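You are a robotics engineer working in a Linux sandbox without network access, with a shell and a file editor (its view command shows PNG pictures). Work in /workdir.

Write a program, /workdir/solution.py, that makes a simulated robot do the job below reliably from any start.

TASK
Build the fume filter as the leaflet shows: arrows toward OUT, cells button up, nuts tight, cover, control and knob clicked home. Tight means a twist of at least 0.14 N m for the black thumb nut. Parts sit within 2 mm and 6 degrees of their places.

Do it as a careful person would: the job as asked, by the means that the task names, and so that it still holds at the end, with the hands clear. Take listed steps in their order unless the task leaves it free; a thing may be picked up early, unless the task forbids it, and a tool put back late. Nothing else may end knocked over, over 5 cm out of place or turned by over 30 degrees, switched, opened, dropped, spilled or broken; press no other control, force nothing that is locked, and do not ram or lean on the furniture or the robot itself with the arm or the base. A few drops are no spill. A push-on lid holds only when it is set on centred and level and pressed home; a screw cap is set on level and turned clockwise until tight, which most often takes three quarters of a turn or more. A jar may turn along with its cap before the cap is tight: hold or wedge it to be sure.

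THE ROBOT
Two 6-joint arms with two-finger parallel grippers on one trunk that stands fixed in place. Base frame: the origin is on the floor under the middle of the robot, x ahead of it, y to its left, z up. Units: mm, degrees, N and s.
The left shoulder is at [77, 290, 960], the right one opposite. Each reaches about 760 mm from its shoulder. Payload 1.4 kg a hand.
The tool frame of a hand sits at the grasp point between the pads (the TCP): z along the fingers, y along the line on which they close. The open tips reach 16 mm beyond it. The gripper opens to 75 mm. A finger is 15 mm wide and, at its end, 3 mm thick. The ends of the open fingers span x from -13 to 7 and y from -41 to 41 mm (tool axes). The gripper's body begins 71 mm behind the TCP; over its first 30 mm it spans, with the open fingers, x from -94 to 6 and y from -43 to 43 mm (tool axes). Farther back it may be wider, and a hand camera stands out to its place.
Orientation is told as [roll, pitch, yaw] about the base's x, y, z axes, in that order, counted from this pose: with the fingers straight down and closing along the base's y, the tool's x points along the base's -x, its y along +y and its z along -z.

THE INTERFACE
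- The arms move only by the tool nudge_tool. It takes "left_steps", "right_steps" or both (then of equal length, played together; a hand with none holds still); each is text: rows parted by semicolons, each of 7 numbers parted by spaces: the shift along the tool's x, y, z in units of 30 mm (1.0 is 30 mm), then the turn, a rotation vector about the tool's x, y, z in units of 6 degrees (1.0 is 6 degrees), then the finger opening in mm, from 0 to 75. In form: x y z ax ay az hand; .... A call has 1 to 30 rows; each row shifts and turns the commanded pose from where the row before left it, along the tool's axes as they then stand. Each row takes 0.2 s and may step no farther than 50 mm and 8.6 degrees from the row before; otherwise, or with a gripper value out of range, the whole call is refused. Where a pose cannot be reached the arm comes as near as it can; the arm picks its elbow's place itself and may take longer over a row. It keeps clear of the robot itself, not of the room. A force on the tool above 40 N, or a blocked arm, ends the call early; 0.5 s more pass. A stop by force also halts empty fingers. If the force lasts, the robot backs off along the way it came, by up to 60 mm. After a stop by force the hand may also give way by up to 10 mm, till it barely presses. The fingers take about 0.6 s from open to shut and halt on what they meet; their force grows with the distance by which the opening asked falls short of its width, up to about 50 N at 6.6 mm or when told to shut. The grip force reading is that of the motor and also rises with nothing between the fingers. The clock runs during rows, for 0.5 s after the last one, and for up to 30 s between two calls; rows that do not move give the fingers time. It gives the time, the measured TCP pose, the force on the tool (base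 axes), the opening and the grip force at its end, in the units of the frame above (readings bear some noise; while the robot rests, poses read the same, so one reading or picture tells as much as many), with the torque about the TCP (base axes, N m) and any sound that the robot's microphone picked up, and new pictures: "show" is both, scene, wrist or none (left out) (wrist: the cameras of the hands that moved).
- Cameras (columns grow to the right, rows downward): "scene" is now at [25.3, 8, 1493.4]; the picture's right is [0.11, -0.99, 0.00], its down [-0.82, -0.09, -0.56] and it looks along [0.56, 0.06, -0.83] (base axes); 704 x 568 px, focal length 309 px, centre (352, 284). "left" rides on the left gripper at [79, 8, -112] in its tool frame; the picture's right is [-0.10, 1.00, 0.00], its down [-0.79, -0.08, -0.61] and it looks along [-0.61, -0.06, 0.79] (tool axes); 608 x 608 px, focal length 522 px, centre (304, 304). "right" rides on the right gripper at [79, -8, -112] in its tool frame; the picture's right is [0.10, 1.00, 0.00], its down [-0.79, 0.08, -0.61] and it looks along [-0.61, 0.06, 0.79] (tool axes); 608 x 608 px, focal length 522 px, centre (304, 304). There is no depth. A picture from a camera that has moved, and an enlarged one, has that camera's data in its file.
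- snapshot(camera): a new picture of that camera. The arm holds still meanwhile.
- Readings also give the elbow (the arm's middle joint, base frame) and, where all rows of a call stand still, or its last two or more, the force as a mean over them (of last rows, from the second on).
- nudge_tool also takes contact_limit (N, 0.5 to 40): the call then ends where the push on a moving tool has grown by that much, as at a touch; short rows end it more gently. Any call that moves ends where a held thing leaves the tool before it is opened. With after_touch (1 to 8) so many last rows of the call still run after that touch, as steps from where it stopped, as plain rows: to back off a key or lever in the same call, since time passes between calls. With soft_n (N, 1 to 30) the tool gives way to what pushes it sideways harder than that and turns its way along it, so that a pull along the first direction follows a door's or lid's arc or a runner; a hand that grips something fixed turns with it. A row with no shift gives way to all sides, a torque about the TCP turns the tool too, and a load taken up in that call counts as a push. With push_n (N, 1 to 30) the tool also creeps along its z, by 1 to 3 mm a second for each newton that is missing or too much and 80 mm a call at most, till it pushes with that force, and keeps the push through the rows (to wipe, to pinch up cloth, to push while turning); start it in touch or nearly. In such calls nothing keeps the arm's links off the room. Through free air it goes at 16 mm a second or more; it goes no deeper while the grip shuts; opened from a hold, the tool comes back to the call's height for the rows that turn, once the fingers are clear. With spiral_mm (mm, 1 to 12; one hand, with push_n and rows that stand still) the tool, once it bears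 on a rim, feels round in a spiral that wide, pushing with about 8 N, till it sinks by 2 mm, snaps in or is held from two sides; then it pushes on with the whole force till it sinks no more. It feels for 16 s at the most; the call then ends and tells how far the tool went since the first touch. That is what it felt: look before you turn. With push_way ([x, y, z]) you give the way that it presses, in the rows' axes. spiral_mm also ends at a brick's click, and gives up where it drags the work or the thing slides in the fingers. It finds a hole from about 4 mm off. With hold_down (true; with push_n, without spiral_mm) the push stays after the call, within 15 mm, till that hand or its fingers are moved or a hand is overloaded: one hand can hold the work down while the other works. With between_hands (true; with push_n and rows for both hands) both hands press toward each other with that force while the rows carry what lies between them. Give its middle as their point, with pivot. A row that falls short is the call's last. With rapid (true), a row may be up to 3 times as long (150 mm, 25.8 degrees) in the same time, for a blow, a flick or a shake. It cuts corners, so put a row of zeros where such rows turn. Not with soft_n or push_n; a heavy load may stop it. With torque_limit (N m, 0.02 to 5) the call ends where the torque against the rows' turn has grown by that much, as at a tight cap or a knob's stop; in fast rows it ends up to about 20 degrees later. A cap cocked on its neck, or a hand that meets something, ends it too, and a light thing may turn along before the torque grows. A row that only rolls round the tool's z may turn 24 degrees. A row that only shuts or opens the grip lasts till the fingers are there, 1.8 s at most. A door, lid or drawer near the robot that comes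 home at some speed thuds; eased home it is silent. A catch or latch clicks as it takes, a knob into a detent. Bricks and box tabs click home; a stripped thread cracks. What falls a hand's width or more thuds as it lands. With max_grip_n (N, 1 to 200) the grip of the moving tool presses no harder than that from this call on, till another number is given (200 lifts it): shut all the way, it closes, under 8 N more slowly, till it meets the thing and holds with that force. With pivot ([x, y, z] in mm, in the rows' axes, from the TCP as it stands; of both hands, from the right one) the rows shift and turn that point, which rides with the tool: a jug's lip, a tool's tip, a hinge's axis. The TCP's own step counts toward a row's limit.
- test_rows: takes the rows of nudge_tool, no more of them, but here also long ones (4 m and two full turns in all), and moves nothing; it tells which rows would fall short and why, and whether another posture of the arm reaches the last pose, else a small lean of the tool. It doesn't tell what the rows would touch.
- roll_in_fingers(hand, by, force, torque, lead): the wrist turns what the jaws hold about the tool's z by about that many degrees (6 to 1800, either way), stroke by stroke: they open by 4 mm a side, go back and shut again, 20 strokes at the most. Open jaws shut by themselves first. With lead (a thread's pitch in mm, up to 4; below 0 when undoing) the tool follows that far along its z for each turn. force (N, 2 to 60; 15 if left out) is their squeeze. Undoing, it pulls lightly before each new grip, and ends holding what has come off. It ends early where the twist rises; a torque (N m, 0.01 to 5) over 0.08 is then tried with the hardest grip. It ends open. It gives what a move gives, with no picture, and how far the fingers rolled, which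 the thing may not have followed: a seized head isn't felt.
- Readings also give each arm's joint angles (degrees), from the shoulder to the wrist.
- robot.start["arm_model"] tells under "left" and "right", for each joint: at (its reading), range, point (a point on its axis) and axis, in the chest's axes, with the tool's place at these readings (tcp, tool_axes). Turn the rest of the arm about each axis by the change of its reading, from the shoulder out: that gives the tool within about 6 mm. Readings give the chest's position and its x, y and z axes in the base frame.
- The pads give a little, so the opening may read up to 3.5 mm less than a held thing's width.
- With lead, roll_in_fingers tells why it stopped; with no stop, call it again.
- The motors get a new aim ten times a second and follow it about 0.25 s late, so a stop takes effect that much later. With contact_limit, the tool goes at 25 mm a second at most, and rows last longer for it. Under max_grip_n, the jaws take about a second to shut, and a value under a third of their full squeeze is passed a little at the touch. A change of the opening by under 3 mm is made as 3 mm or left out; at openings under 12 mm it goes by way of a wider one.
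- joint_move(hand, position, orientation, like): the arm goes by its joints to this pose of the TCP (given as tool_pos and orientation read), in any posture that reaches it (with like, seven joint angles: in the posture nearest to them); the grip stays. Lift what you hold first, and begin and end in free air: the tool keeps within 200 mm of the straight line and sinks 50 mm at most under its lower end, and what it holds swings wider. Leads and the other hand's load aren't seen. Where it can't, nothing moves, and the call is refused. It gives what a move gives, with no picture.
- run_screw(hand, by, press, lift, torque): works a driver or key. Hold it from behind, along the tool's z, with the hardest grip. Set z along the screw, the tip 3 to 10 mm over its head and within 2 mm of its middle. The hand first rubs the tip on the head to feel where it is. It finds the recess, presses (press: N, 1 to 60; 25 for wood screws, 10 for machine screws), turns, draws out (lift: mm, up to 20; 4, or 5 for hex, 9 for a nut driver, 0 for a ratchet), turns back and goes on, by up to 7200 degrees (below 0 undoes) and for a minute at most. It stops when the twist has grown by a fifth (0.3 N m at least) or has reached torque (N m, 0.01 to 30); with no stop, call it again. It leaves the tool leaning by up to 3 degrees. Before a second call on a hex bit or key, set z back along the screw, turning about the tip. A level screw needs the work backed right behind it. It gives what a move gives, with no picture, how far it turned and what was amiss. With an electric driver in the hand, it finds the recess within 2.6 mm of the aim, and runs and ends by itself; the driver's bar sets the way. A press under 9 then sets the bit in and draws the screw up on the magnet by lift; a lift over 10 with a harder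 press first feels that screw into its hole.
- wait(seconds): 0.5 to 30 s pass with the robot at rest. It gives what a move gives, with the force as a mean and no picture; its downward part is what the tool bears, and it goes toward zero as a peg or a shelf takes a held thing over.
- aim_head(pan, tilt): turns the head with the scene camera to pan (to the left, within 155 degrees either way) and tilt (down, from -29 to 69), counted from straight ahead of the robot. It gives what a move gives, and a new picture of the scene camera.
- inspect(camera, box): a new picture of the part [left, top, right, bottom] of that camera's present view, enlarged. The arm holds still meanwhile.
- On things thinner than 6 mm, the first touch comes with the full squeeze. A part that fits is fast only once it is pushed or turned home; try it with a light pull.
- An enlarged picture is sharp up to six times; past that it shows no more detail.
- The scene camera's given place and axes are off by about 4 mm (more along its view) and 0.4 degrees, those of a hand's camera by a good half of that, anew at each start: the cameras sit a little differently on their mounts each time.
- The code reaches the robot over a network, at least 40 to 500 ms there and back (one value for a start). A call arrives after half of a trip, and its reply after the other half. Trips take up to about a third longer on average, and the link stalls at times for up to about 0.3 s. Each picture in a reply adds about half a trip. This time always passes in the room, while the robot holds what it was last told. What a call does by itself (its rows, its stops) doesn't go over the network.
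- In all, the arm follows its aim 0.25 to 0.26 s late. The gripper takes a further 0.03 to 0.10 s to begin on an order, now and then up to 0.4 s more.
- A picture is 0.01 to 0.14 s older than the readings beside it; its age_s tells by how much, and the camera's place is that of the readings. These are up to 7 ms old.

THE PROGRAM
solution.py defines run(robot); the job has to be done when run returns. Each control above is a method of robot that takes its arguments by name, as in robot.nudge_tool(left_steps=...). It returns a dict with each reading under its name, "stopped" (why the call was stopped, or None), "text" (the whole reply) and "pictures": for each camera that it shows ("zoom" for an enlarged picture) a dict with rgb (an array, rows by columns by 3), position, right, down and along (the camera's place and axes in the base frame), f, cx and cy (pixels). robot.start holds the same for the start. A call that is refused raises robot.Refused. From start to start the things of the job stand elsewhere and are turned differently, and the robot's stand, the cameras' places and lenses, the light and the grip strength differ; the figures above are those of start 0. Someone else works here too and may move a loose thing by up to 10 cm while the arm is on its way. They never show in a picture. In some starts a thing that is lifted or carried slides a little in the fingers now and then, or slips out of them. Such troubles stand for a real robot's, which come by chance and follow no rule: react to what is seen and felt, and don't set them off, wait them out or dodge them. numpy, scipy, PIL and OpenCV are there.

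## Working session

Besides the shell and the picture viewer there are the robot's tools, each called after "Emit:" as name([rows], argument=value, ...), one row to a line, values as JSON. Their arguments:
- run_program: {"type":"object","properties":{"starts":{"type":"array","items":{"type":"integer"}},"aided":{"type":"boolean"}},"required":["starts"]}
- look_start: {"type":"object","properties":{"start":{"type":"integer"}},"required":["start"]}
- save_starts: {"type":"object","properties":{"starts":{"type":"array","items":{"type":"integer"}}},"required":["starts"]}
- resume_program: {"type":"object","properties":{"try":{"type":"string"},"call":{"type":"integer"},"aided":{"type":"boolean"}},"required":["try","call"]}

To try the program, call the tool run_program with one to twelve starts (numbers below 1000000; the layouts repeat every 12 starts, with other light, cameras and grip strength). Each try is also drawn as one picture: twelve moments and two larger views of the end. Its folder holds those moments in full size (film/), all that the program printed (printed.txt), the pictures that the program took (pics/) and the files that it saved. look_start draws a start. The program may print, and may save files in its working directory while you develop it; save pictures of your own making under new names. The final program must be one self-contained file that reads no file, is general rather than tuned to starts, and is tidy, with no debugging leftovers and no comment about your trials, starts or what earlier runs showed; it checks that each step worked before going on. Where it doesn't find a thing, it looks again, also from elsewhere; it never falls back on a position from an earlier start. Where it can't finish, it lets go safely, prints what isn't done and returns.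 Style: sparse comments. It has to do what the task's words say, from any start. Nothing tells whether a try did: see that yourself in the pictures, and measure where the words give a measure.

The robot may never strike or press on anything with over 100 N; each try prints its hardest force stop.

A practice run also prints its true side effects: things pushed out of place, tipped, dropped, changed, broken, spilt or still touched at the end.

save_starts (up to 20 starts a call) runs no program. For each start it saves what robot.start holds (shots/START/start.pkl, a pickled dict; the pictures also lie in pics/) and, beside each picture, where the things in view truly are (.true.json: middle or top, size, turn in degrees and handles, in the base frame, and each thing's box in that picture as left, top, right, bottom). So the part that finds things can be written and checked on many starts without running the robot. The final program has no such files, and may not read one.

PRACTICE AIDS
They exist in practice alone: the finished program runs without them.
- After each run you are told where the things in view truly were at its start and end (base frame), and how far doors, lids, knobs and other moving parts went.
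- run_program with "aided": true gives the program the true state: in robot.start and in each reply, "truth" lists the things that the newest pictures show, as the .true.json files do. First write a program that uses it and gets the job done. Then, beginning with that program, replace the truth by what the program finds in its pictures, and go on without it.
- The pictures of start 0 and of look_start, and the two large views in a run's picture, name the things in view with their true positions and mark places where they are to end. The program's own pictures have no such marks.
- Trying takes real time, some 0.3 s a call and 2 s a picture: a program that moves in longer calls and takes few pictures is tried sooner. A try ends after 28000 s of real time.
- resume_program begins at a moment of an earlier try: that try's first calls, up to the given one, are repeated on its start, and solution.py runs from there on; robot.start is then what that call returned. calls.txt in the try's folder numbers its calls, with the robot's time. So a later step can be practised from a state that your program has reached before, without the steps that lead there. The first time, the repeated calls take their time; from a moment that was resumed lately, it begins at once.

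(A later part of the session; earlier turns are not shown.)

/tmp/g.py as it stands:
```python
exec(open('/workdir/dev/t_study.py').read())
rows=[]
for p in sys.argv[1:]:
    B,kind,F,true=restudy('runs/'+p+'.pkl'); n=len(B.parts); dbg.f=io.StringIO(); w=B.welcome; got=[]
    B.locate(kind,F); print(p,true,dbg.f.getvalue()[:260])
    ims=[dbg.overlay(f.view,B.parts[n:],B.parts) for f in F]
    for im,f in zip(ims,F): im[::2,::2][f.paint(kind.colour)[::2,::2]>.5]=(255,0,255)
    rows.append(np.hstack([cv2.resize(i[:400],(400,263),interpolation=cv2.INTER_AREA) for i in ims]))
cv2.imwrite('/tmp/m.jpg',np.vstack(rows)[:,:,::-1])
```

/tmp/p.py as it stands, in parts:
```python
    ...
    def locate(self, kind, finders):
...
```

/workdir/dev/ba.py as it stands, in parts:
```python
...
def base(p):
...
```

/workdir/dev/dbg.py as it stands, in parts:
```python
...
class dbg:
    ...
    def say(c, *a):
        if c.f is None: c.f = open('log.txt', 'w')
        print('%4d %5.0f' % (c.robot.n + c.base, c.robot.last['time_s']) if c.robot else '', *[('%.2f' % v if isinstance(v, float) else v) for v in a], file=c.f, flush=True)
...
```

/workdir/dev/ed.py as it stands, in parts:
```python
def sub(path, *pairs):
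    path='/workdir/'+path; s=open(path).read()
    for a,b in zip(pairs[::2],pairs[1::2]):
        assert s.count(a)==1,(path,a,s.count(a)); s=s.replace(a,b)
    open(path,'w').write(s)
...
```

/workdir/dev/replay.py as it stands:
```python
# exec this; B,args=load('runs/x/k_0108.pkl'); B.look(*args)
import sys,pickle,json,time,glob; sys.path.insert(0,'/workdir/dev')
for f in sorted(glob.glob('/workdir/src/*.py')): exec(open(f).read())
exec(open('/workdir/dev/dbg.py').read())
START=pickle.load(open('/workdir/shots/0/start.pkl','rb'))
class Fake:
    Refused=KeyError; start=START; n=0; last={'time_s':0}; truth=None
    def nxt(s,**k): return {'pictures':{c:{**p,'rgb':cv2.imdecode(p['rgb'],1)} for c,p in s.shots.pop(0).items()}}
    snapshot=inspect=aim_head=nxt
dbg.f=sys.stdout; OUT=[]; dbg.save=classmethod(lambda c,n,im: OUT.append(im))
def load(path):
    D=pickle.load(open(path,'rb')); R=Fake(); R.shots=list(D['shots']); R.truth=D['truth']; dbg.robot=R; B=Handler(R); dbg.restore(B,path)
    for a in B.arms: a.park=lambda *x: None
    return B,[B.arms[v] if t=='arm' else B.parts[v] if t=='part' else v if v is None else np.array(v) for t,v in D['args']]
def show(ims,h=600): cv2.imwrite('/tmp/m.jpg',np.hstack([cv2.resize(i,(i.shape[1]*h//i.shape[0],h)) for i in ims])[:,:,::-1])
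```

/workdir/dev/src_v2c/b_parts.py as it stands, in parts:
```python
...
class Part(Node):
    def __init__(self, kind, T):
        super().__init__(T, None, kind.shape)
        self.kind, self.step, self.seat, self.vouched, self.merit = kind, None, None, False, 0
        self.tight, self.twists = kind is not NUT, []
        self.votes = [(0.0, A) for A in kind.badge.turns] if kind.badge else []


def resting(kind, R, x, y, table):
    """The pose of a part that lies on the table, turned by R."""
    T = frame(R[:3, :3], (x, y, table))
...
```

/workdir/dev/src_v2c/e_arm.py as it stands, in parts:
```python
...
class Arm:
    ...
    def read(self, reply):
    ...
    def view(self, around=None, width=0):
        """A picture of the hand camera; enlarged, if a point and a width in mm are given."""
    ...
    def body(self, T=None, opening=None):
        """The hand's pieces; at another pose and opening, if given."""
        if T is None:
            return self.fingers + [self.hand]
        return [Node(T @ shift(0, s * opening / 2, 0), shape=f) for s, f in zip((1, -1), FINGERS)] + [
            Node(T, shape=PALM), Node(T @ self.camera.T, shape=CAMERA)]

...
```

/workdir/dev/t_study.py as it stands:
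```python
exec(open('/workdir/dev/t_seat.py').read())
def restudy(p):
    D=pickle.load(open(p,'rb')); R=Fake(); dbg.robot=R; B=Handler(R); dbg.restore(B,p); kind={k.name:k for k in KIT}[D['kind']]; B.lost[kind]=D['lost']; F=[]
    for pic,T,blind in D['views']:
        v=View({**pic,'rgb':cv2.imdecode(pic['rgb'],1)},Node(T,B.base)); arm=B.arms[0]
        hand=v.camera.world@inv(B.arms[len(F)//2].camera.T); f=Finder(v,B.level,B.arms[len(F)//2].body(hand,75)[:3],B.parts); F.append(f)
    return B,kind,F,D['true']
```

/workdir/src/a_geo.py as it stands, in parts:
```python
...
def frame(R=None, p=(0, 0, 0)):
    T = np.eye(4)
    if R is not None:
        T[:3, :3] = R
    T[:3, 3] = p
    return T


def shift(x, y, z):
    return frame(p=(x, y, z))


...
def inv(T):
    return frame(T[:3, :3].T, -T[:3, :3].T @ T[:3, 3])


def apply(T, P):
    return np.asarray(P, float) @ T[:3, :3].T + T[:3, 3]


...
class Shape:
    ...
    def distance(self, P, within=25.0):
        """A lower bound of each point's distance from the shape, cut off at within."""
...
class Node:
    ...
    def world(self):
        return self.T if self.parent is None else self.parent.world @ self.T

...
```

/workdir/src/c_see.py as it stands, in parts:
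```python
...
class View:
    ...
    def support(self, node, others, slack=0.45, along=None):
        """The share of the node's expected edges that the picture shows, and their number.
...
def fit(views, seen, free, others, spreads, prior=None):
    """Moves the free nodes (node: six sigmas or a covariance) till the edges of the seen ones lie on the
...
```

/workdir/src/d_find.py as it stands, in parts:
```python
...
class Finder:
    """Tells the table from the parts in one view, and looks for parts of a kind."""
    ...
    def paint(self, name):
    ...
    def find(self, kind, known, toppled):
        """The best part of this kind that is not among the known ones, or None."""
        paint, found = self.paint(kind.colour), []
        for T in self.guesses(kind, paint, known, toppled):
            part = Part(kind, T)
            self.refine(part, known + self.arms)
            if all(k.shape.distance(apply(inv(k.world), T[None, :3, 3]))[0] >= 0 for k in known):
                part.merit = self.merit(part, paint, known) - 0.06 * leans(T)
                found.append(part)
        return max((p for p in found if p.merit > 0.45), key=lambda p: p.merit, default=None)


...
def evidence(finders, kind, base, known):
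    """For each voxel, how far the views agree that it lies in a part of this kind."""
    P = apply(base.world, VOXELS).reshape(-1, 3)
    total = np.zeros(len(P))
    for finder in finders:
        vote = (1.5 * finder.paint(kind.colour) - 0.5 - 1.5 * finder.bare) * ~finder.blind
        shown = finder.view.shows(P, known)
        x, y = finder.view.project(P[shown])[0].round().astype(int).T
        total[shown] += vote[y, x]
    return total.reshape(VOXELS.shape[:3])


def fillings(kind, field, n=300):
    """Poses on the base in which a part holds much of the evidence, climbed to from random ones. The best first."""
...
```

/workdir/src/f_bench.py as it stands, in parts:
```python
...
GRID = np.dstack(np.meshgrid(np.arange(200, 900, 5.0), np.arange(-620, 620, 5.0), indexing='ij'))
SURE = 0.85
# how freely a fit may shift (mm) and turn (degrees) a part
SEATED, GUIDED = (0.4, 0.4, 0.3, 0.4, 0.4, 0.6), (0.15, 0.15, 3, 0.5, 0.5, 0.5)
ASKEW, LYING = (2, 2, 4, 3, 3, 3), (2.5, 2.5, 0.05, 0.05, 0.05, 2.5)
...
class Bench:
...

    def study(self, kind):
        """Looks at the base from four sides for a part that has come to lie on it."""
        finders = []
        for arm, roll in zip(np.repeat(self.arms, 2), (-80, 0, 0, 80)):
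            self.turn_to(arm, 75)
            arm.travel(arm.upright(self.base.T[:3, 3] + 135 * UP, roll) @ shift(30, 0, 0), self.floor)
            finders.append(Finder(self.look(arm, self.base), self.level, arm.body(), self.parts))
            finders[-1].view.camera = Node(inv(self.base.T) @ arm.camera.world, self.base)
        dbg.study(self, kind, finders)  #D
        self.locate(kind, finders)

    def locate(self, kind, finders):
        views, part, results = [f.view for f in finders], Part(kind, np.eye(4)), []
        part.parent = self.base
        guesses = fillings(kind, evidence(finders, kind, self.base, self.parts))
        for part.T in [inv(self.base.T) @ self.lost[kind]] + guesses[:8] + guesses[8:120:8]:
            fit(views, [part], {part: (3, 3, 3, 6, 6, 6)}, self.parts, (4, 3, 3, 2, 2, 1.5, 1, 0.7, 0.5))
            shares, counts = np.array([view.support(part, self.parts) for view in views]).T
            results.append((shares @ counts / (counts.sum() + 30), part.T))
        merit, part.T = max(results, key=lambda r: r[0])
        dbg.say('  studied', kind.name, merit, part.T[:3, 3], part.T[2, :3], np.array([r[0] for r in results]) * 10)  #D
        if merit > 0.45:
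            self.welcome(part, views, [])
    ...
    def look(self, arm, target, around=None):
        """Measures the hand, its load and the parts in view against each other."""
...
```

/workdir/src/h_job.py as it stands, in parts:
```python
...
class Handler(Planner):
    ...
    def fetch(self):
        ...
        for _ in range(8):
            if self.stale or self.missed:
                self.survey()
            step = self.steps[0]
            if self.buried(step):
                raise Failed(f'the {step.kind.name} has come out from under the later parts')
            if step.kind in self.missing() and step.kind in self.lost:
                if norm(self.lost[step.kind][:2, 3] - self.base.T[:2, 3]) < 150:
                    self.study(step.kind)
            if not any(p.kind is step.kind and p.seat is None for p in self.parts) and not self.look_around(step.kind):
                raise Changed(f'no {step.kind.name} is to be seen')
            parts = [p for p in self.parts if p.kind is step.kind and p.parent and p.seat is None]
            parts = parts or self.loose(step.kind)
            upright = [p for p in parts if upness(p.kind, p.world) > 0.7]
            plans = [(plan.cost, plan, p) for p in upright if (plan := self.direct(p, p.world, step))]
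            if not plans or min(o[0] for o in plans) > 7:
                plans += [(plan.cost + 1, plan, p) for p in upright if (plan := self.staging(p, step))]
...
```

```bash
cd /workdir; cat src/g_plan.py
```

```text
# ---------------------------------------------------------------- choosing grips and places

LEANS, STEEP = (0, 10, 20, 30, 36, 41, 45, 49, 53), -0.57
WALL = -460  # the wrists keep left of this, as the bench stands in a corner


class Grasp:
    """T is the hand's pose in the part's frame."""

    def __init__(self, T, width, cost):
        self.T, self.width, self.cost = T, width, cost


def upness(kind, T):
    """1 for a part that stands upright, 0 on its side, -1 on its head."""
    return max((T @ twin)[2, 2] for twin in kind.twins)


def rightings(part):
    """Quarter turns toward upright, each left short by as much as the part will tip by itself."""
    T, size, turns = levelled(part.world), part.kind.size, []
    k = abs(T[2, :3]).argmax()
    for axis, sign in itertools.product({0, 1, 2} - {k}, (1, -1)):
        if upness(part.kind, T @ turn(axis, 90 * sign)) > upness(part.kind, T) + 0.5:
            short = min(25, 0.45 * bearing((size[3 - k - axis], size[k])))
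            turns.append(turn(axis, sign * (90 - short)))
    return turns


def grasps(part):
    """The ways to take a part from above as it lies."""
    kind, axes = part.kind, np.eye(3)
    k = abs(part.world[2, :3]).argmax()
    up = axes[k] * np.sign(part.world[2, k])
    spins = kind is BASE or kind.is_round and k == 2
    middle, half = kind.handle
    ways = [turn(2, a)[:3, 0] for a in range(0, 360, 15)] if spins else [s * a for a in axes for s in (1, -1)]
    bite = kind.bite if k == 2 or kind in PANELS and k == 1 else min(2 * half[k] - 1.5, half[k] + 6, 16)
    for across in (w for w in ways if abs(w @ up) < 0.5):
        along = np.cross(up, across)
        width, length = (2 * half[0], 0) if spins else (2 * abs(across) @ half, abs(along) @ half)
        slides = (0, 0.5, -0.5, 1, -1) if length > 16 else (0,) if upness(kind, part.world) > 0.9 else (0, 1, -1)
        for lean, sign, slide in itertools.product(LEANS, (1, -1), slides) if width < 62 else ():
            if lean or sign > 0:
                R = frame(np.c_[along, across, -up]) @ turn(1, sign * lean)
                low = (apply(R, [(-6, 0, TIP), (7, 0, TIP)]) @ up).min()
                side = slide * (length - 7 if length > 16 else 2.5) - apply(R, (0, 0, TIP - 5)) @ along
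                R[:3, 3] = middle + along * side + up * (half[k] - bite - low)
                yield Grasp(R, width, lean / 12 + abs(slide) + 2 * (k == 2 and width > 40))


def gap(a, b, within=25.0):
    """About how far two placed shapes are apart."""
    T = inv(b.world) @ a.world
    if norm(apply(T, a.shape.mid) - b.shape.mid) > a.shape.radius + b.shape.radius + within:
        return within
    return min(b.shape.distance(apply(T, a.shape.edges[::2, :3]), within).min(),
               a.shape.distance(apply(inv(T), b.shape.edges[::2, :3]), within).min())


def strain(arm, T, lift=40):
    """The cost of a hand's pose that is come down on from lift above; None if it is out of reach."""
    if T[2, 2] > STEEP or apply(T, (-44, 0, -300))[1] < WALL or not within(arm.joints(T, 0), -6):
        return None
    q, above = arm.joints(T), arm.joints(raised(T, lift))
    if not (within(q) and within(above)):
        return None
    return (q[5] / 70) ** 2 + ((q[4] - 90) / 35) ** 2 + (max(0, 65 - above[2]) / 16) ** 2 + max(0, above[3] - 76) / 5


def cost_of(plan):
    return plan.cost if plan else np.inf


class Planner(Bench):
    def __init__(self, robot):
        super().__init__(robot)
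        self.balked = []  # poses of the hand from which a part could not be taken

    def over_clutter(self, arm, T, opening):
        """Whether the hand at T hangs low over things on the table that are not parts."""
        P = np.vstack([apply(n.T, n.shape.edges[::3, :3]) for n in arm.body(T, opening)])
        front = GRID[(self.room > 40).any(1).argmax(), 0, 0]
        return (self.room_at(P[(P[:, 2] < self.level + 60) & (P[:, 0] > front)]) < 10).any()

    def clearance(self, arm, T, opening, parts, within=12.0):
        """The least room round the hand at T. The palm and the camera are given 8 mm more than the fingers."""
        least = within
        for piece, spare in zip(arm.body(T, opening), (0, 0, 8, 8)):
            for part in parts:
                least = min(least, gap(piece, part, within + spare) - spare)
            if spare:
                least = min(least, apply(piece.T, piece.shape.corners)[:, 2].min() - self.level - spare)
        return least

    def take_cost(self, arm, part, T, grasp):
        """What it costs to take or leave the part at T with this grasp, and the opening to do it with."""
        hand = T @ grasp.T
        cost = strain(arm, hand)
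        if cost is None or apply(hand, FINGERS[0].corners)[:, 2].min() < self.level + 0.7:
            return None
        if self.clearance(arm, hand, grasp.width + 12, [Node(T, shape=part.shape)]) < 1:
            return None
        others = [p for p in self.parts if p is not part]
        options = [(min(self.clearance(arm, hand, opening, others), (opening - grasp.width) / 2 + 2), opening)
                   for opening in {min(grasp.width + spare, 75) for spare in (9, 18)}]
        room, opening = max(options)
        if room <= 2.5:
            return None
        cost += 12 * self.over_clutter(arm, hand, opening) + 4 * sum(norm(offset(A, hand)) < 20 for A in self.balked)
        return cost + 14 / room - 1.2, opening

    def seat_cost(self, arm, part, step, grasp):
        """The cheapest of the part's right poses on the base for this grasp: cost, seat, height of letting go."""
        if part.kind in PANELS and grasp.width > 40:
            return None
        others = [p for p in self.parts if p is not part]
        blind = 3 * (grasp.width > 40)  # held by its length, a part hides its seat from the camera
        spins = range(0, 360, 15) if part.kind.is_round else (0,)
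        options = []
        for seat in (step.seat @ turn(2, a) @ twin for a in spins for twin in part.kind.twins):
            hand = self.base.world @ seat @ grasp.T
            if hand[2, 2] < -np.cos(step.lean * DEG) and (cost := strain(arm, hand, step.entry + 30)) is not None:
                options.append((cost + blind, seat, hand))
        best = None
        for cost, seat, hand in sorted(options, key=lambda o: o[0]):
            if best and cost >= best[0]:
                break
            for lift in np.arange(0, step.drop + 0.1, 1.5):
                room = self.clearance(arm, raised(hand, lift), grasp.width + 6, others, 8)
                if room > (4 if 0 < lift < step.drop - 1.5 else 1.4):
                    total = cost + 6 / room - 0.75 * (lift == 0) - 3 * (lift > 0)
                    best = min(best or (np.inf,), (max(total, cost), seat, lift), key=lambda o: o[0])
                    break
        return best

    def takes(self, part, T):
        """Arms and grasps that reach the part at T, cheapest first by what is quickly told."""
        stand_in = Part(part.kind, T)
        options = [(g.cost + cost, arm, g) for g in grasps(stand_in) for arm in self.arms
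                   if (cost := strain(arm, T @ g.T)) is not None]
        return sorted(options, key=lambda o: o[0])

    def direct(self, part, T, step):
        """The best way to bring the part from T to its seat in one grip, or None."""
        best = None
        for rough, arm, grasp in self.takes(part, T):
            if best and rough >= best.cost - 0.5:
                break
            if (take := self.take_cost(arm, part, T, grasp)) and (put := self.seat_cost(arm, part, step, grasp)):
                cost = grasp.cost + take[0] + put[0]
                if best is None or cost < best.cost:
                    best = SimpleNamespace(cost=cost, arm=arm, grasp=grasp, opening=take[1], seat=put[1], lift=put[2])
        return best

    def spots(self, part, avoid=()):
        """Free places on the table near the robot, the best first."""
        P = GRID[::3, ::3].reshape(-1, 2)
        P = np.c_[P, np.full(len(P), self.level + 5)]
        radius = norm(part.kind.size[:2] if upness(part.kind, part.world) > 0.9 else part.kind.size) / 2
        room = self.room_at(P) - 25
        for other in [p for p in self.parts if p is not part] + list(avoid):
            room = np.minimum(room, other.shape.distance(apply(inv(other.world), P), 150.0))
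        room -= radius
        far = np.hypot(P[:, 0] - 60, abs(P[:, 1]) - 300)
        cost = norm(P - part.world[:3, 3], axis=1) / 150 + abs(far - 380) / 60 - np.minimum(room, 45) / 12
        chosen = []
        for k in np.argsort(cost):
            if room[k] > 12 and -370 < P[k, 1] < 480 and all(norm(P[k] - c) > 60 for c in chosen):
                chosen.append(P[k])
        return chosen[:10]

    def places(self, part, avoid=(), turns=(np.eye(4),)):
        """Ranked poses in which the part could lie on the free places, after one of the turns."""
        return [(0.3 * k, resting(part.kind, turn(2, yaw) @ levelled(part.world) @ A, x, y, self.level))
                for k, (x, y, _) in enumerate(self.spots(part, avoid)) for yaw in range(0, 360, 30) for A in turns]

    def detour(self, part, places, onward=lambda T: 2):
        """The best way to set the part down on one of the places. onward: what it costs to go on from there."""
        later, best, tried = {}, None, 0
        for rough, arm, grasp in self.takes(part, part.world):
            if best and (rough >= best.cost - 2 or tried > 5):
                break
            if all((T @ grasp.T)[2, 2] > STEEP for _, T in places[:4]):
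                continue
            if not (take := self.take_cost(arm, part, part.world, grasp)):
                continue
            tried += 1
            options = [(grasp.cost + take[0] + rank + cost, k) for k, (rank, T) in enumerate(places)
                       if (cost := strain(arm, T @ grasp.T)) is not None]
            for cost, k in sorted(options)[:25]:
                if best and cost >= best.cost - 2:
                    break
                T = places[k][1]
                if put := self.take_cost(arm, part, T, grasp):
                    later[k] = later[k] if k in later else onward(T)
                    if (cost := grasp.cost + take[0] + places[k][0] + put[0] + later[k]) < cost_of(best):
                        best = SimpleNamespace(cost=cost, arm=arm, grasp=grasp, opening=take[1], T=T, release=put[1])
        return best

    def staging(self, part, step):
        """The best way to set the part down where it can be seated from."""
        return self.detour(part, self.places(part), lambda T: cost_of(self.direct(part, T, step)))

    def righting(self, part):
        """The best way to turn a fallen part a quarter toward upright, or else to lay it where that can be done."""
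        turns, now = rightings(part), levelled(part.world)
        useful = [g for g in grasps(part) if any((now @ A @ g.T)[2, 2] < STEEP for A in turns)]

        def onward(T):
            options = [(g.cost + cost, arm, g) for g in useful for arm in self.arms
                       if (T @ g.T)[2, 0] < 0 and (cost := strain(arm, T @ g.T)) is not None]
            return next((cost for cost, arm, g in sorted(options, key=lambda o: o[0])[:12]
                         if self.take_cost(arm, part, T, g)), np.inf)

        plan = self.detour(part, self.places(part, turns=turns))
        return plan if cost_of(plan) < 18 else min(plan, self.detour(part, self.places(part), onward), key=cost_of)

    def obstacles(self, part):
        """The fewest loose parts that keep a hand from this one, and the room which that hand needs."""
        fixed = [p for p in self.parts if p not in self.loose() and p is not part]
        options = []
        for rough, arm, grasp in self.takes(part, part.world)[:40]:
            hand = part.world @ grasp.T
            if self.clearance(arm, hand, grasp.width + 12, fixed) > 3:
                found = [p for p in self.loose() if p is not part
                         and self.clearance(arm, hand, grasp.width + 12, [p]) < 5]
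                if found:
                    options.append((rough + 4 * len(found), found, arm.body(hand, grasp.width + 12)))
        return min(options, key=lambda o: o[0])[1:] if options else ([], [])
```

```bash
cd /workdir; cp -r src dev/src_v2d; cat dev/t_seat.py | head -30; grep -n "def study" -A14 dev/dbg.py; cat > /tmp/h.py <<'EOF'
exec(open('/workdir/dev/t_study.py').read())
import glob,time
for p in sorted(glob.glob('/workdir/runs/055_start2*/y_*.pkl')):
    if len(sys.argv)>1 and not any(a in p for a in sys.argv[1:]): continue
    B,kind,F,true=restudy(p); n=len(B.parts); dbg.f=io.StringIO(); t=time.time()
    B.locate(kind,F); s=[l for l in dbg.f.getvalue().splitlines() if 'studied' in l]
    print(p[-18:-4],true,'|',s[0][:95],'|',len(B.parts)>n,round(time.time()-t),flush=True)
EOF
timeout 550 python /tmp/h.py
```

```text
import re,os,io
exec(open('/workdir/dev/replay.py').read())
def cases(runs):
    for f in sorted(sum((glob.glob(f'/workdir/runs/{r}_start*/log.txt') for r in runs),[])):
        for l in open(f):
            m=re.search(r'^ *(\d+) +\d+ SEAT (grille|dust|pleated|carbon|fan)[a-z ]* \[([^\]]*)\] \[([^\]]*)\] true \[([^\]]*)\] yaw \S+ tilt (\d+)',l)
            if m:
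                n=int(m.group(1)); p=os.path.dirname(f)+'/k_%04d.pkl'%n
                if os.path.exists(p): yield p,m.group(2),np.array(m.group(3).split(),float),np.array(m.group(5).split(),float),int(m.group(6))
def prepare(p,name,seatp):
    B,args=load(p); dbg.f=io.StringIO(); dbg.look=classmethod(lambda *a:None)
    part=min((q for q in B.parts if q.kind.name.startswith(name) and q.parent is B.base),key=lambda q:abs(q.T[0,3]-seatp[0]))
    seat=min((shift(*seatp)@t for t in part.kind.twins),key=lambda T:norm(offset(T,part.T)[3:]))
    view=B.look(*args); return B,args[0],view,part,seat
65:    def study(c, B, kind, finders):
66-        T = c.robot.truth or []; b = [t for t in T if t['name'] == 'filter base']; true = []
67-        if b:
68-            W = inv(shift(*b[0]['centre'][:2], 740) @ turn(2, b[0]['yaw']))
69-            true = [(apply(W, t['centre']).round().tolist(), t['tilt']) for t in T if NAMES.get(t['name']) is kind and norm(apply(W, t['centre'])[:2]) < 140]
70-        c.say('STUDY', kind.name, true)
71-        pickle.dump(dict(S=c.state(B), kind=kind.name, true=true, lost=B.lost[kind], views=[(dict(rgb=cv2.imencode('.png', f.view.rgb)[1], f=f.view.f, cx=f.view.centre[0] + .5, cy=f.view.centre[1] + .5), f.view.camera.T, f.blind) for f in finders]), open('y_%04d.pkl' % (c.robot.n + c.base), 'wb'))
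72-    @classmethod
73-    def mark(c, B, tag=''):
74-        pickle.dump(c.state(B), open('m_%04d.pkl' % (c.robot.n + c.base), 'wb')); c.say('MARK', tag)
75-    @classmethod
76-    def restore(c, B, path):
77-        S = pickle.load(open(path, 'rb')); S = S.get('S', S); kinds = {k.name: k for k in KIT}; B.parts = []; c.base = int(path[-8:-4])
78-        for name, ref, v in S['parts']:
79-            p = Part(kinds[name], None); vars(p).update(v); p.step = None if p.step is None else STEPS[p.step]; B.parts.append(p)
tart204/y_0477 [([46.0, -39.0, 22.0], 90)] |  477     0   studied speed control 0.54 [ 45.4 -43.7  21.2] [ 0.3 -1.   0. ] [2.2 4.  4.  2.2 2 | True 4
tart204/y_0563 [([46.0, -39.0, 22.0], 90)] |  563     0   studied speed control 0.49 [ 45.4 -44.2  21.2] [-0.3  1.  -0. ] [2.1 1.6 1.9 4.  1 | True 4
tart204/y_0649 [([46.0, -39.0, 22.0], 90)] |  649     0   studied speed control 0.54 [ 45.5 -43.6  20.9] [-0.3  1.   0.1] [2.3 2.7 2.6 2.6 2 | True 5
tart204/y_0688 [([45.0, -39.0, 18.0], 90)] |  688     0   studied speed control 0.57 [ 44.1 -44.2  17.4] [-0.  1.  0.] [5.7 2.7 2.9] | True 3
tart204/y_0868 [([-2.0, 36.0, 72.0], 30)] |  868     0   studied thumb nut 0.56 [-1.9 36.2 71.9] [-0.5  0.2  0.8] [1.  4.9 4.6 3.6 2.3 4.8  | True 4
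tart205/y_0310 [([-45.0, 14.0, 15.0], 90), ([-29.0, -46.0, 24.0], 0)] |  310     0   studied cell 0.62 [-44.2  14.2  14.8] [ 1.  -0.2  0. ] [1.9 6.1 6.2 6.1 6.1 6.1 6. | True 4
tart205/y_0364 [] |  364     0   studied speed control 0.41 [ 42.1 -38.6  24.4] [0.7 0.7 0. ] [1.6 4.  2.1 2.4 1.9  | False 4
tart205/y_0450 [] |  450     0   studied speed control 0.40 [ 42.4 -38.7  24.3] [-0.7 -0.7 -0. ] [1.3 2.4 1.5 1.9 1 | False 4
tart205/y_0536 [] |  536     0   studied speed control 0.38 [ 42.3 -38.7  24.4] [ 0.7  0.7 -0. ] [1.5 2.4 1.5 2.  2 | False 4
tart205/y_0622 [] |  622     0   studied speed control 0.33 [ 42.3 -38.7  23.9] [-0.7  0.7 -0. ] [1.4 2.1 1.8 1.6 1 | False 4
tart205/y_0928 [([-0.0, 52.0, 81.0], 0)] |  928     0   studied thumb nut 0.40 [-50.9 -26.1  15.4] [0.6 0.8 0.1] [1.6 0.7 2.6 1.7 3.2 2.4  | False 4
tart205/y_1015 [([-0.0, 52.0, 81.0], 0)] | 1015     0   studied thumb nut 0.44 [-50.3 -26.1  16.4] [1.  0.2 0. ] [1.4 2.5 0.5 1.3 2.5 3.9  | False 4
tart205/y_1102 [([-0.0, 52.0, 81.0], 0)] | 1102     0   studied thumb nut 0.33 [-47.6 -24.8  20. ] [-1.   0.  -0.1] [1.8 3.3 3.  2.9 2.3 3 | False 4
tart205/y_1191 [([-0.0, 52.0, 81.0], 0)] | 1191     0   studied thumb nut 0.31 [-54.  -26.2  14.9] [ 0.5 -0.8  0.1] [1.5 0.8 1.6 0.8 0.7 1 | False 4
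tart209/y_0233 [([-45.0, -22.0, 36.0], 52), ([-29.0, -47.0, 24.0], 0)] |  233     0   studied cell 0.68 [-44.8 -22.6  35.3] [ 0.8 -0.   0.6] [2.4 6.6 6.5 1.9 2.5 2.1 6. | True 4
tart214/y_0231 [([-22.0, -39.0, 30.0], 69)] |  231     0   studied cell 0.65 [-22.7 -39.9  29.4] [ 0.9 -0.3  0.4] [2.5 6.1 6.4 3.8 6.3 6.5 6. | True 4
tart214/y_0329 [([23.0, 15.0, 47.0], 4)] |  329     0   studied hood 0.25 [-1.9 15.6 48.6] [-0.   0.1  1. ] [2.5 1.8 1.  1.  1.  1.3 0.8 1 | False 5
tart214/y_0495 [([-1.0, 52.0, 65.0], 0)] |  495     0   studied damper ring 0.65 [-0.5 52.2 64.7] [-0.  -0.1  1. ] [1.1 6.3 6.1 6.  6.2 6. | True 4
tart214/y_0654 [([17.0, 29.0, 67.0], 180)] |  654     0   studied thumb nut 0.39 [-49.9 -25.8  21. ] [-0.8  0.6 -0. ] [1.2 3.4 2.8 3.8 2.7 3 | False 4
tart214/y_0718 [([0.0, 52.0, 81.0], 0), ([21.0, 29.0, 67.0], 180)] |  718     0   studied thumb nut 0.52 [20.8 29.  66.9] [-0.1  0.1 -1. ] [4.7 3.8 4.3 4.5 3.5 3.   | True 4
tart214/y_0817 [([0.0, 52.0, 81.0], 0), ([1.0, -33.0, 75.0], 180)] |  817     0   studied thumb nut 0.64 [  0.2 -32.7  74.3] [ 0. -0.  1.] [6.4 3.  3.  2.8 3.1 2.8  | True 4
tart214/y_0918 [([0.0, 52.0, 81.0], 0), ([0.0, -32.0, 75.0], 180)] |  918     0   studied thumb nut 0.62 [ -0.3 -32.1  74.1] [-0. -0.  1.] [6.2 2.6 2.6 2.6 2.8 2.5  | True 4
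tart214/y_1070 [([0.0, 52.0, 81.0], 0), ([2.0, -33.0, 75.0], 180)] | 1070     0   studied thumb nut 0.63 [  0.9 -33.1  74.3] [-0.  0.  1.] [6.3 3.2 3.3 2.2 2.2 3.1  | True 4
tart214/y_1217 [] | 1217     0   studied knob 0.16 [ 40.2 -42.5  32.6] [ 0.1 -0.1  1. ] [1.6] | False 3
tart214/y_1366 [] | 1366     0   studied knob 0.19 [ 39.1 -41.7  32.2] [ 0.1 -0.   1. ] [1.9] | False 3
tart214/y_1515 [] | 1515     0   studied knob 0.18 [ 40.1 -42.2  31. ] [ 0.1 -0.1  1. ] [1.8] | False 3
tart214/y_1664 [] | 1664     0   studied knob 0.16 [ 39.6 -42.6  33.2] [ 0.2 -0.2  0.9] [1.6] | False 3
```

```bash
cd /workdir; python /tmp/g.py 055_start214/y_0329 055_start205/y_0364 055_start214/y_0654; grep -n "hood" runs/055_start214/log.txt | head -30; grep -n "hood\|CHANGED" runs/055_start209/log.txt | tail -22
```

```text
055_start214/y_0329 [([23.0, 15.0, 47.0], 4)]  329     0   fillings [3.5 3.5 3.4 3.2]
 329     0   studied hood 0.25 [-1.9 15.6 48.6] [-0.   0.1  1. ] [2.5 1.8 1.  1.  1.  1.3 0.8 1.  1.7 1.5 1.1 1.5 1.3 1.5 1.  0.9 2.5 1.4 0.7 1.1 1.2 1.1 1.2]

055_start205/y_0364 []  364     0   fillings [0.5 0.5 0.5 0.4]
 364     0   studied speed control 0.41 [ 42.1 -38.6  24.4] [0.7 0.7 0. ] [1.6 4.  2.1 2.4 1.9 1.5 1.9 1.8 1.7 3.  3.5 2.4 1.4 1.8 1.9 1.7 1.5 1.2 2.  4.1 1.7 1.3 1.6]

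055_start214/y_0654 [([17.0, 29.0, 67.0], 180)]  654     0   fillings [2.2 2.2 2.2 1.6]
 654     0   studied thumb nut 0.39 [-49.9 -25.8  21. ] [-0.8  0.6 -0. ] [1.2 3.4 2.8 3.8 2.7 3.5 3.9 3.7 3.1 3.6 1.3 3.8 3.1 3.6 3.5 2.8 1.5 2.5 3.3 2.2 1.6 3.3 1.3]

5:  19    35   look r [  0.7   1.5 -12.    1.2   1.4  -4.4] base:0.65 hood:0.62 damp:0.92 damp:0.87
6:  23    40   look r [-1.6 -0.5 -0.7 -0.2 -0.3 -0.5] base:0.61 hood:0.72[2.9 1.4 0.  0.  0.1 0. ] damp:0.93 damp:0.84
15:  38    68   look r [ 1.9  0.2  1.1 -0.2  0.7 -0.1] base:0.53[-2.1 -0.1  0.  -0.  -0.   0.3] hood:0.66[-3.7 -0.7 -0.   0.  -0.   0.6] damp:1.00 damp:0.46 spee:0.79 thum:0.95
17:  53    92   look r [ 0.1  0.8 -0.1 -0.  -0.1  0. ] base:0.60 hood:0.50[-2.4 -2.3 -0.   0.1  0.  -0.1] damp:0.97 damp:0.89 spee:0.78 thum:0.93
36: 100   177   look r [ 0.5 -0.7  0.6 -0.1 -0.  -0.1] hood:0.31 spee:0.76 thum:0.85
38: 115   201   look r [-0.3 -0.3 -0.3  0.1  0.2 -0. ] hood:0.42[-2.  -1.  -0.  -0.   0.  -3.9] spee:0.74 thum:0.86
40: 118   208   look r [-0.  -0.3 -2.4  0.5 -0.6  0.2] base:0.62 hood:0.59[-2.4 -0.1  0.   0.   0.1 -0.2] cell:0.76 damp:0.94[ 1.4  1.5 -0.   0.  -0.   0.1]
41: 121   211   look r [ 0.3  0.3 -0.2  0.   0.   0.2] base:0.61 hood:0.52[-4.2 -1.6 -0.  -0.   0.  -3.5] cell:0.68 damp:0.91
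52: 155   277   look l [ 0.8  3.2 -3.3  1.1 -2.7  1.4] base:0.69 hood:0.56
53: 159   282   look l [-0.4 -0.5 -0.3  0.1  0.   0.2] base:0.67 hood:0.57
56: 168   296   look l [-0.  -0.2  0.2 -0.  -0.1  0. ] base:0.68 hood:0.51
61: 182   321   look l [-3.6  0.  -2.6  0.1 -0.6 -0.2] base:0.68[-0.7  3.3  0.  -0.  -0.1 -0.2] hood:0.57[-2.  -2.  -0.  -0.2 -0.1 -0.2] cell:0.95 damp:0.77 damp:0.76 spee:0.59[ 0.7 -1.4  0.   0.   0.  -4.3] thum:0.73[ 1.4 -1.5 -0.   0.   0.   0.2] thum:0.66
70: 199   353   look l [-0.   0.9 -0.4  0.  -0.5  0.3] base:0.76 hood:0.85[-1.1 -1.4 -0.  -0.  -0.   1. ] cell:0.84 cell:0.72
81: 223   397   look l [-1.7 -1.1 -1.   0.3  0.1 -0.2] base:0.69 hood:0.49[-1.4 -1.1  0.  -0.1  0.1  1.1] cell:0.99[ 1.3  1.8 -0.   0.  -0.  -0.3] damp:0.91 damp:0.89 thum:0.84
90: 238   438   look r [ 0.6  0.   1.7  0.1  0.1 -0.1] hood:0.41[-2.2  0.5 -0.   0.   0.  -2.3] spee:0.78 thum:0.86
113: 277   504 fetch hood [ 646.1 -178.   754.5] right 11.30 60.00 35.47
114: 280   513   look r [ 0.9  1.9 -1.8  0.2 -1.   0. ] hood:0.65[ 2.  -2.6  0.   0.   0.   0.3]
115: 283   516   look r [-0.2  0.3 -0.  -0.  -0.   0. ] hood:0.66
117: 288   524   look r [ 0.3 -0.1  0.3 -0.1  0.1 -0. ] hood:0.62
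119: 290   528  take hood [ 0.8 -1.6  0.1  0.1  0.3 -0.1]
121: 296   539   look r [ 0.5 -1.5 -1.5  0.1  0.3 -0.3] base:0.45 hood:0.71[ 1.5 -0.  -0.4  0.1 -2.5  0. ] thum:0.78[ 2.8 -1.8  0.   0.   0.  -0.1]
123: 300   548 DROP fall hood 23.50 [-3.2 -2.9]
124: 307   556   look r [-1.   1.   0.2  0.1 -0.1 -0.1] base:0.75[ 2.3 -2.7 -0.  -0.   0.  -0.3] hood:0.19[-0.6  0.9  1.2 -1.1 -0.4 -1.6] cell:0.51 knob:0.90 damp:0.43[ 4.  -4.7  0.  -0.  -0.  -0. ] thum:0.97
126: 307   556 SEAT hood [ 0.  10.  50.1] [-0.6  0.9  1.2 -1.1 -0.4 -1.6] true [22.9 15.2 47. ] yaw 0.00 tilt 4 [760.0, 815.0] real 357
127: 307   556 NOT HOME hood
131: 314   564 survey level 731.06 missing ['hood', 'cell'] real 376
132: 314   564 TILTED [('filter hood', [23.0, 15.0, 47.0], 4), ('battery cell', [-23.0, -40.0, 30.0], 68)]
137: 329   612 STUDY hood [([23.0, 15.0, 47.0], 4)]
139: 329   612   studied hood 0.53 [22.4 15.5 47.7] [ 0.  -0.1  1. ] [2.5 1.3 1.5 1.3 1.  1.  1.  1.  1.8 0.8 1.6 1.2 1.7 0.8 1.8 5.3 1.1 1.5 1.3 2.4 2.1 1.4 1.1]
140: 329   612 fetch hood [22.4 15.5 47.7] right 1.07 14.00 4.25
255: 536  1004 TILTED [('filter hood', [2.0, 7.0, 74.0], 0)]
257: 540  1035 CHANGED the base is not where it was
258: 540  1035 GAVE UP hood the base is not where it was
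259: 545  1047 TILTED [('filter hood', [2.0, 7.0, 74.0], 0)]
263: 553  1052   refound hood [456.6 -68.4 782.6] [-0.2  0.5 -0.8] 0.61 (array([459.4, -66.5, 781.4]), array([-0.2,  0.5, -0.9]), 0.62)
265: 554  1052 survey level 745.74 missing ['hood'] real 770
266: 554  1052 TILTED [('filter hood', [2.0, 7.0, 74.0], 0)]
269: 557  1081 CHANGED the damper ring is not where it was
273: 565  1089   refound hood [456.3 -68.2 783.3] [-0.2  0.5 -0.8] 0.61 (array([460.7, -67. , 780.6]), array([-0.2,  0.4, -0.9]), 0.51)
274: 565  1089 survey level 745.74 missing ['hood'] real 808
275: 565  1089 TILTED [('filter hood', [2.0, 7.0, 74.0], 0)]
287: 591  1155 CHANGED the base is not where it was
291: 598  1165 survey level 745.74 missing ['hood'] real 858
292: 598  1165 TILTED [('filter hood', [1.0, 9.0, 73.0], 21), ('speed knob', [44.0, -47.0, 50.0], 1)]
294: 601  1187 CHANGED the base is not where it was
298: 608  1197 survey level 745.74 missing ['hood'] real 893
299: 608  1197 TILTED [('filter hood', [1.0, 9.0, 73.0], 21), ('speed knob', [44.0, -47.0, 50.0], 1)]
301: 611  1221 CHANGED the base is not where it was
305: 618  1231 survey level 745.74 missing ['hood'] real 922
306: 618  1231 TILTED [('filter hood', [1.0, 9.0, 73.0], 21), ('speed knob', [44.0, -47.0, 50.0], 1)]
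308: 621  1254 CHANGED the base is not where it was
310: 625  1264 TILTED [('filter hood', [1.0, 9.0, 73.0], 21), ('speed knob', [44.0, -47.0, 50.0], 1)]
```

View /tmp/m.jpg

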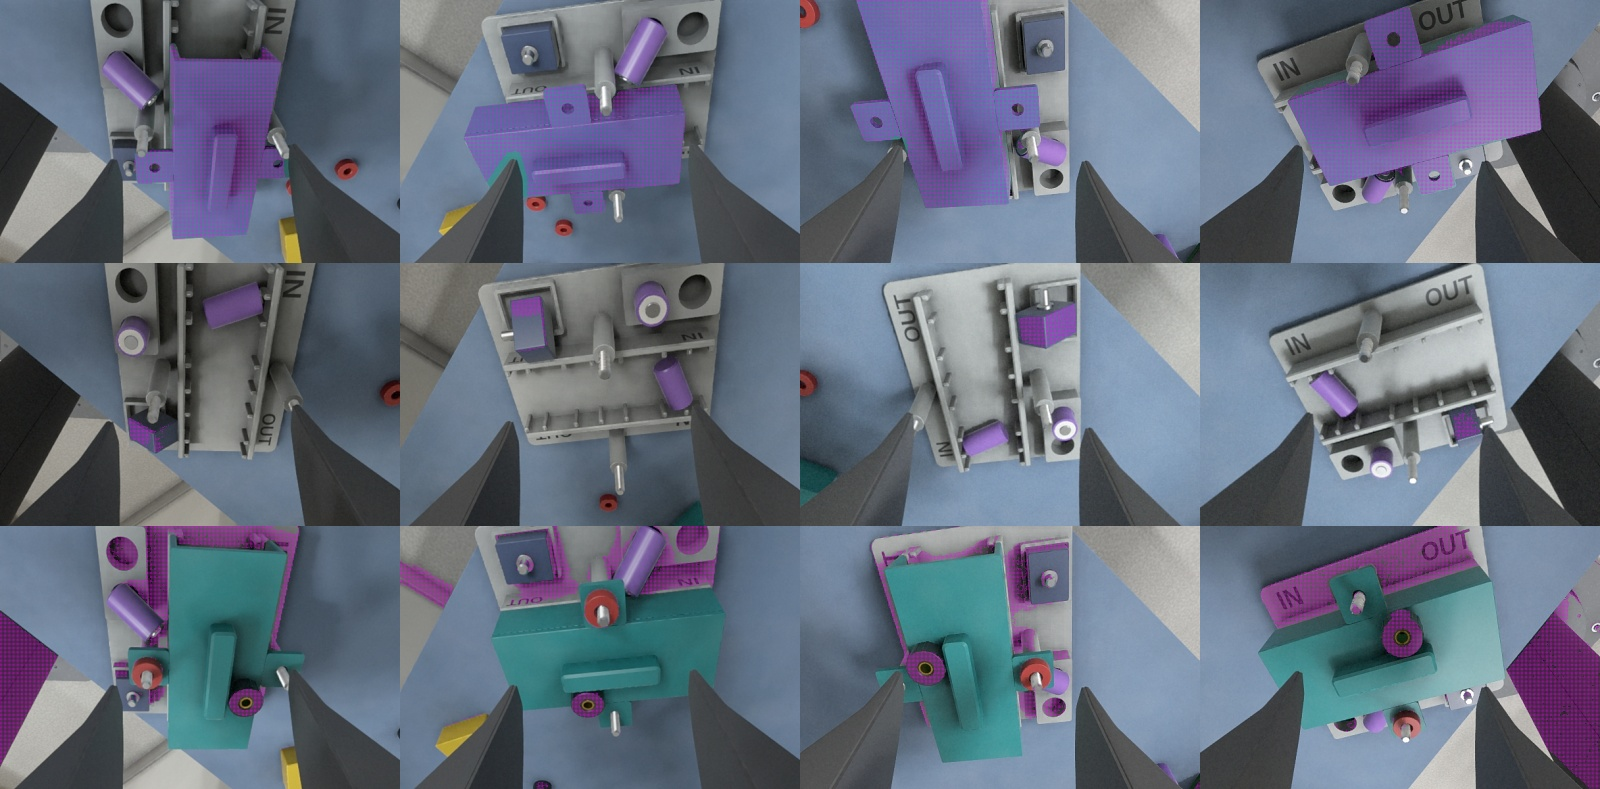

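```bash
cd /workdir; cat > /tmp/e.py <<'EOF'
exec(open('/workdir/dev/ed.py').read())
sub('src/f_bench.py','''    def study(self, kind):
        """Looks at the base from four sides for a part that has come to lie on it."""''','''    def study(self, step):
        """Looks at the base from four sides for the step's part, in case it has come to lie there."""''',
'''Finder(self.look(arm, self.base), self.level, arm.body(), self.parts))''','''Finder(self.look(arm, None), self.level, arm.body(), self.parts))''',
'''        dbg.study(self, kind, finders)  #D
        self.locate(kind, finders)

    def locate(self, kind, finders):
        views, part, results = [f.view for f in finders], Part(kind, np.eye(4)), []
        part.parent = self.base
        guesses = fillings(kind, evidence(finders, kind, self.base, self.parts))
        for part.T in [inv(self.base.T) @ self.lost[kind]] + guesses[:8] + guesses[8:120:8]:
            fit(views, [part], {part: (3, 3, 3, 6, 6, 6)}, self.parts, (4, 3, 3, 2, 2, 1.5, 1, 0.7, 0.5))
            shares, counts = np.array([view.support(part, self.parts) for view in views]).T
            results.append((shares @ counts / (counts.sum() + 30), part.T))
        merit, part.T = max(results, key=lambda r: r[0])
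        dbg.say('  studied', kind.name, merit, part.T[:3, 3], part.T[2, :3], np.array([r[0] for r in results]) * 10)  #D
''','''        dbg.study(self, step.kind, finders)  #D
        self.locate(step, finders)

    def locate(self, step, finders):
        def trial(guess):
            part.T = guess
            fit(views, [part], {part: (3, 3, 3, 6, 6, 6)}, self.parts, (4, 3, 3, 2, 2, 1.5, 1, 0.7, 0.5))
            shares, counts = np.array([view.support(part, self.parts) for view in views]).T
            known = any(part.within(p) for p in self.parts if p.kind is part.kind)
            return 0 if known else shares @ counts / (counts.sum() + 30), part.T

        views, part = [f.view for f in finders], Part(step.kind, step.seat)
        part.parent = self.base
        near = [shift(x, 0, z) @ step.seat for x in (0, -22, 22) for z in (0, 22)]
        filled = fillings(part.kind, evidence(finders, part.kind, self.base, self.parts))
        _, best = max(map(trial, near + filled[:8] + filled[8:120:8]), key=lambda r: r[0])
        merit, part.T = max((trial(best @ frame(R)) for R in QUARTER_TURNS), key=lambda r: r[0])
        dbg.say('  studied', part.kind.name, merit, part.T[:3, 3], part.T[2, :3])  #D
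''',
'''SURE = 0.85
''','''SURE = 0.85
QUARTER_TURNS = Rotation.create_group('O').as_matrix()
''')
sub('src/h_job.py','self.study(step.kind)','self.study(step)')
sub('src/b_parts.py','''        self.votes = [(0.0, A) for A in kind.badge.turns] if kind.badge else []
''','''        self.votes = [(0.0, A) for A in kind.badge.turns] if kind.badge else []

    def within(self, other):
        return other.shape.distance(apply(inv(other.world), self.world[None, :3, 3]))[0] < 0
''')
sub('src/d_find.py','''            if all(k.shape.distance(apply(inv(k.world), T[None, :3, 3]))[0] >= 0 for k in known):''','''            if not any(map(Part(kind, T).within, known)):''',
'''        vote = (1.5 * finder.paint(kind.colour) - 0.5 - 1.5 * finder.bare) * ~finder.blind
''','''        vote = (1.5 * finder.paint(kind.colour) * (1 - finder.paint('grey')) - 0.5 - 1.5 * finder.bare) * ~finder.blind
''')
EOF
cat dev/ed.py; grep -n "def frame" -A8 src/a_geo.py; grep -n "def moved" -A8 src/a_geo.py; grep -n "def fit" -A45 src/c_see.py
```

```text
def sub(path, *pairs):
    path='/workdir/'+path; s=open(path).read()
    for a,b in zip(pairs[::2],pairs[1::2]):
        assert s.count(a)==1,(path,a,s.count(a)); s=s.replace(a,b)
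    open(path,'w').write(s)
def cut(path, a, b, new):
    path='/workdir/'+path; s=open(path).read(); assert s.count(a)==1,(a,s.count(a)); i=s.index(a); j=s.index(b,i+1) if b else len(s)
    open(path,'w').write(s[:i]+new+s[j:])
28:def frame(R=None, p=(0, 0, 0)):
29-    T = np.eye(4)
30-    if R is not None:
31-        T[:3, :3] = R
32-    T[:3, 3] = p
33-    return T
34-
35-
36-def shift(x, y, z):
57:def moved(T, x):
58-    """T shifted by x[:3] and turned about its own origin by x[3:] (degrees, outer axes)."""
59-    return frame(cv2.Rodrigues(np.asarray(x[3:], float) * DEG)[0] @ T[:3, :3], T[:3, 3] + x[:3])
60-
61-
62-def offset(A, B):
63-    """The x with moved(A, x) == B."""
64-    return np.r_[B[:3, 3] - A[:3, 3], Rotation.from_matrix(B[:3, :3] @ A[:3, :3].T).as_rotvec() / DEG]
65-
122:def fit(views, seen, free, others, spreads, prior=None):
123-    """Moves the free nodes (node: six sigmas or a covariance) till the edges of the seen ones lie on the
124-    pictures. Spreads are the search widths of the rounds, in mm. Returns each free node's covariance."""
125-    nodes = list(free)
126-    prior = {n: n.T for n in nodes} | (prior or {})
127-    stiff = block_diag(*(np.linalg.inv(c if np.ndim(c) == 2 else np.diag(np.square(c))) for c in free.values()))
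128-    for k, spread in enumerate(spreads):
129-        if k % 3 == 0:
130-            samples = [(v, s, v.contour(s, others)) for v in views for s in seen]
131-        H = stiff.copy()
132-        g = stiff @ np.concatenate([offset(n.T, prior[n]) for n in nodes])
133-        for v, s, E in samples:
134-            if len(E) < 3:
135-                continue
136-            P, u, n, depth = v.normals(s, E)
137-            scale = v.f / depth
138-            r, w = v.match(u, n, np.maximum(spread * scale, 0.8))
139-            w = w / (0.4 ** 2 + (0.15 * scale) ** 2 + (0.6 * spread * scale) ** 2)
140-            G = scale[:, None] * np.c_[n, -(n * (u - v.centre)).sum(1) / v.f] @ v.camera.world[:3, :3].T
141-            J = np.zeros((len(E), len(g)))
142-            for sign, chain in ((1, s.chain()), (-1, v.camera.chain())):
143-                for node in set(chain) & set(nodes):
144-                    A = node.parent.world[:3, :3] if node.parent else np.eye(3)
145-                    i = 6 * nodes.index(node)
146-                    J[:, i:i + 6] += sign * np.c_[G @ A, DEG * np.cross(P - node.world[:3, 3], G) @ A]
147-            H += J.T @ (J * w[:, None])
148-            g += J.T @ (w * r)
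149-        for node, x in zip(nodes, np.linalg.solve(H, g).reshape(-1, 6)):
150-            node.T = moved(node.T, x)
151-    C = np.linalg.inv(H)
152-    return {n: C[6 * i:6 * i + 6, 6 * i:6 * i + 6] for i, n in enumerate(nodes)}
153-
154-
```

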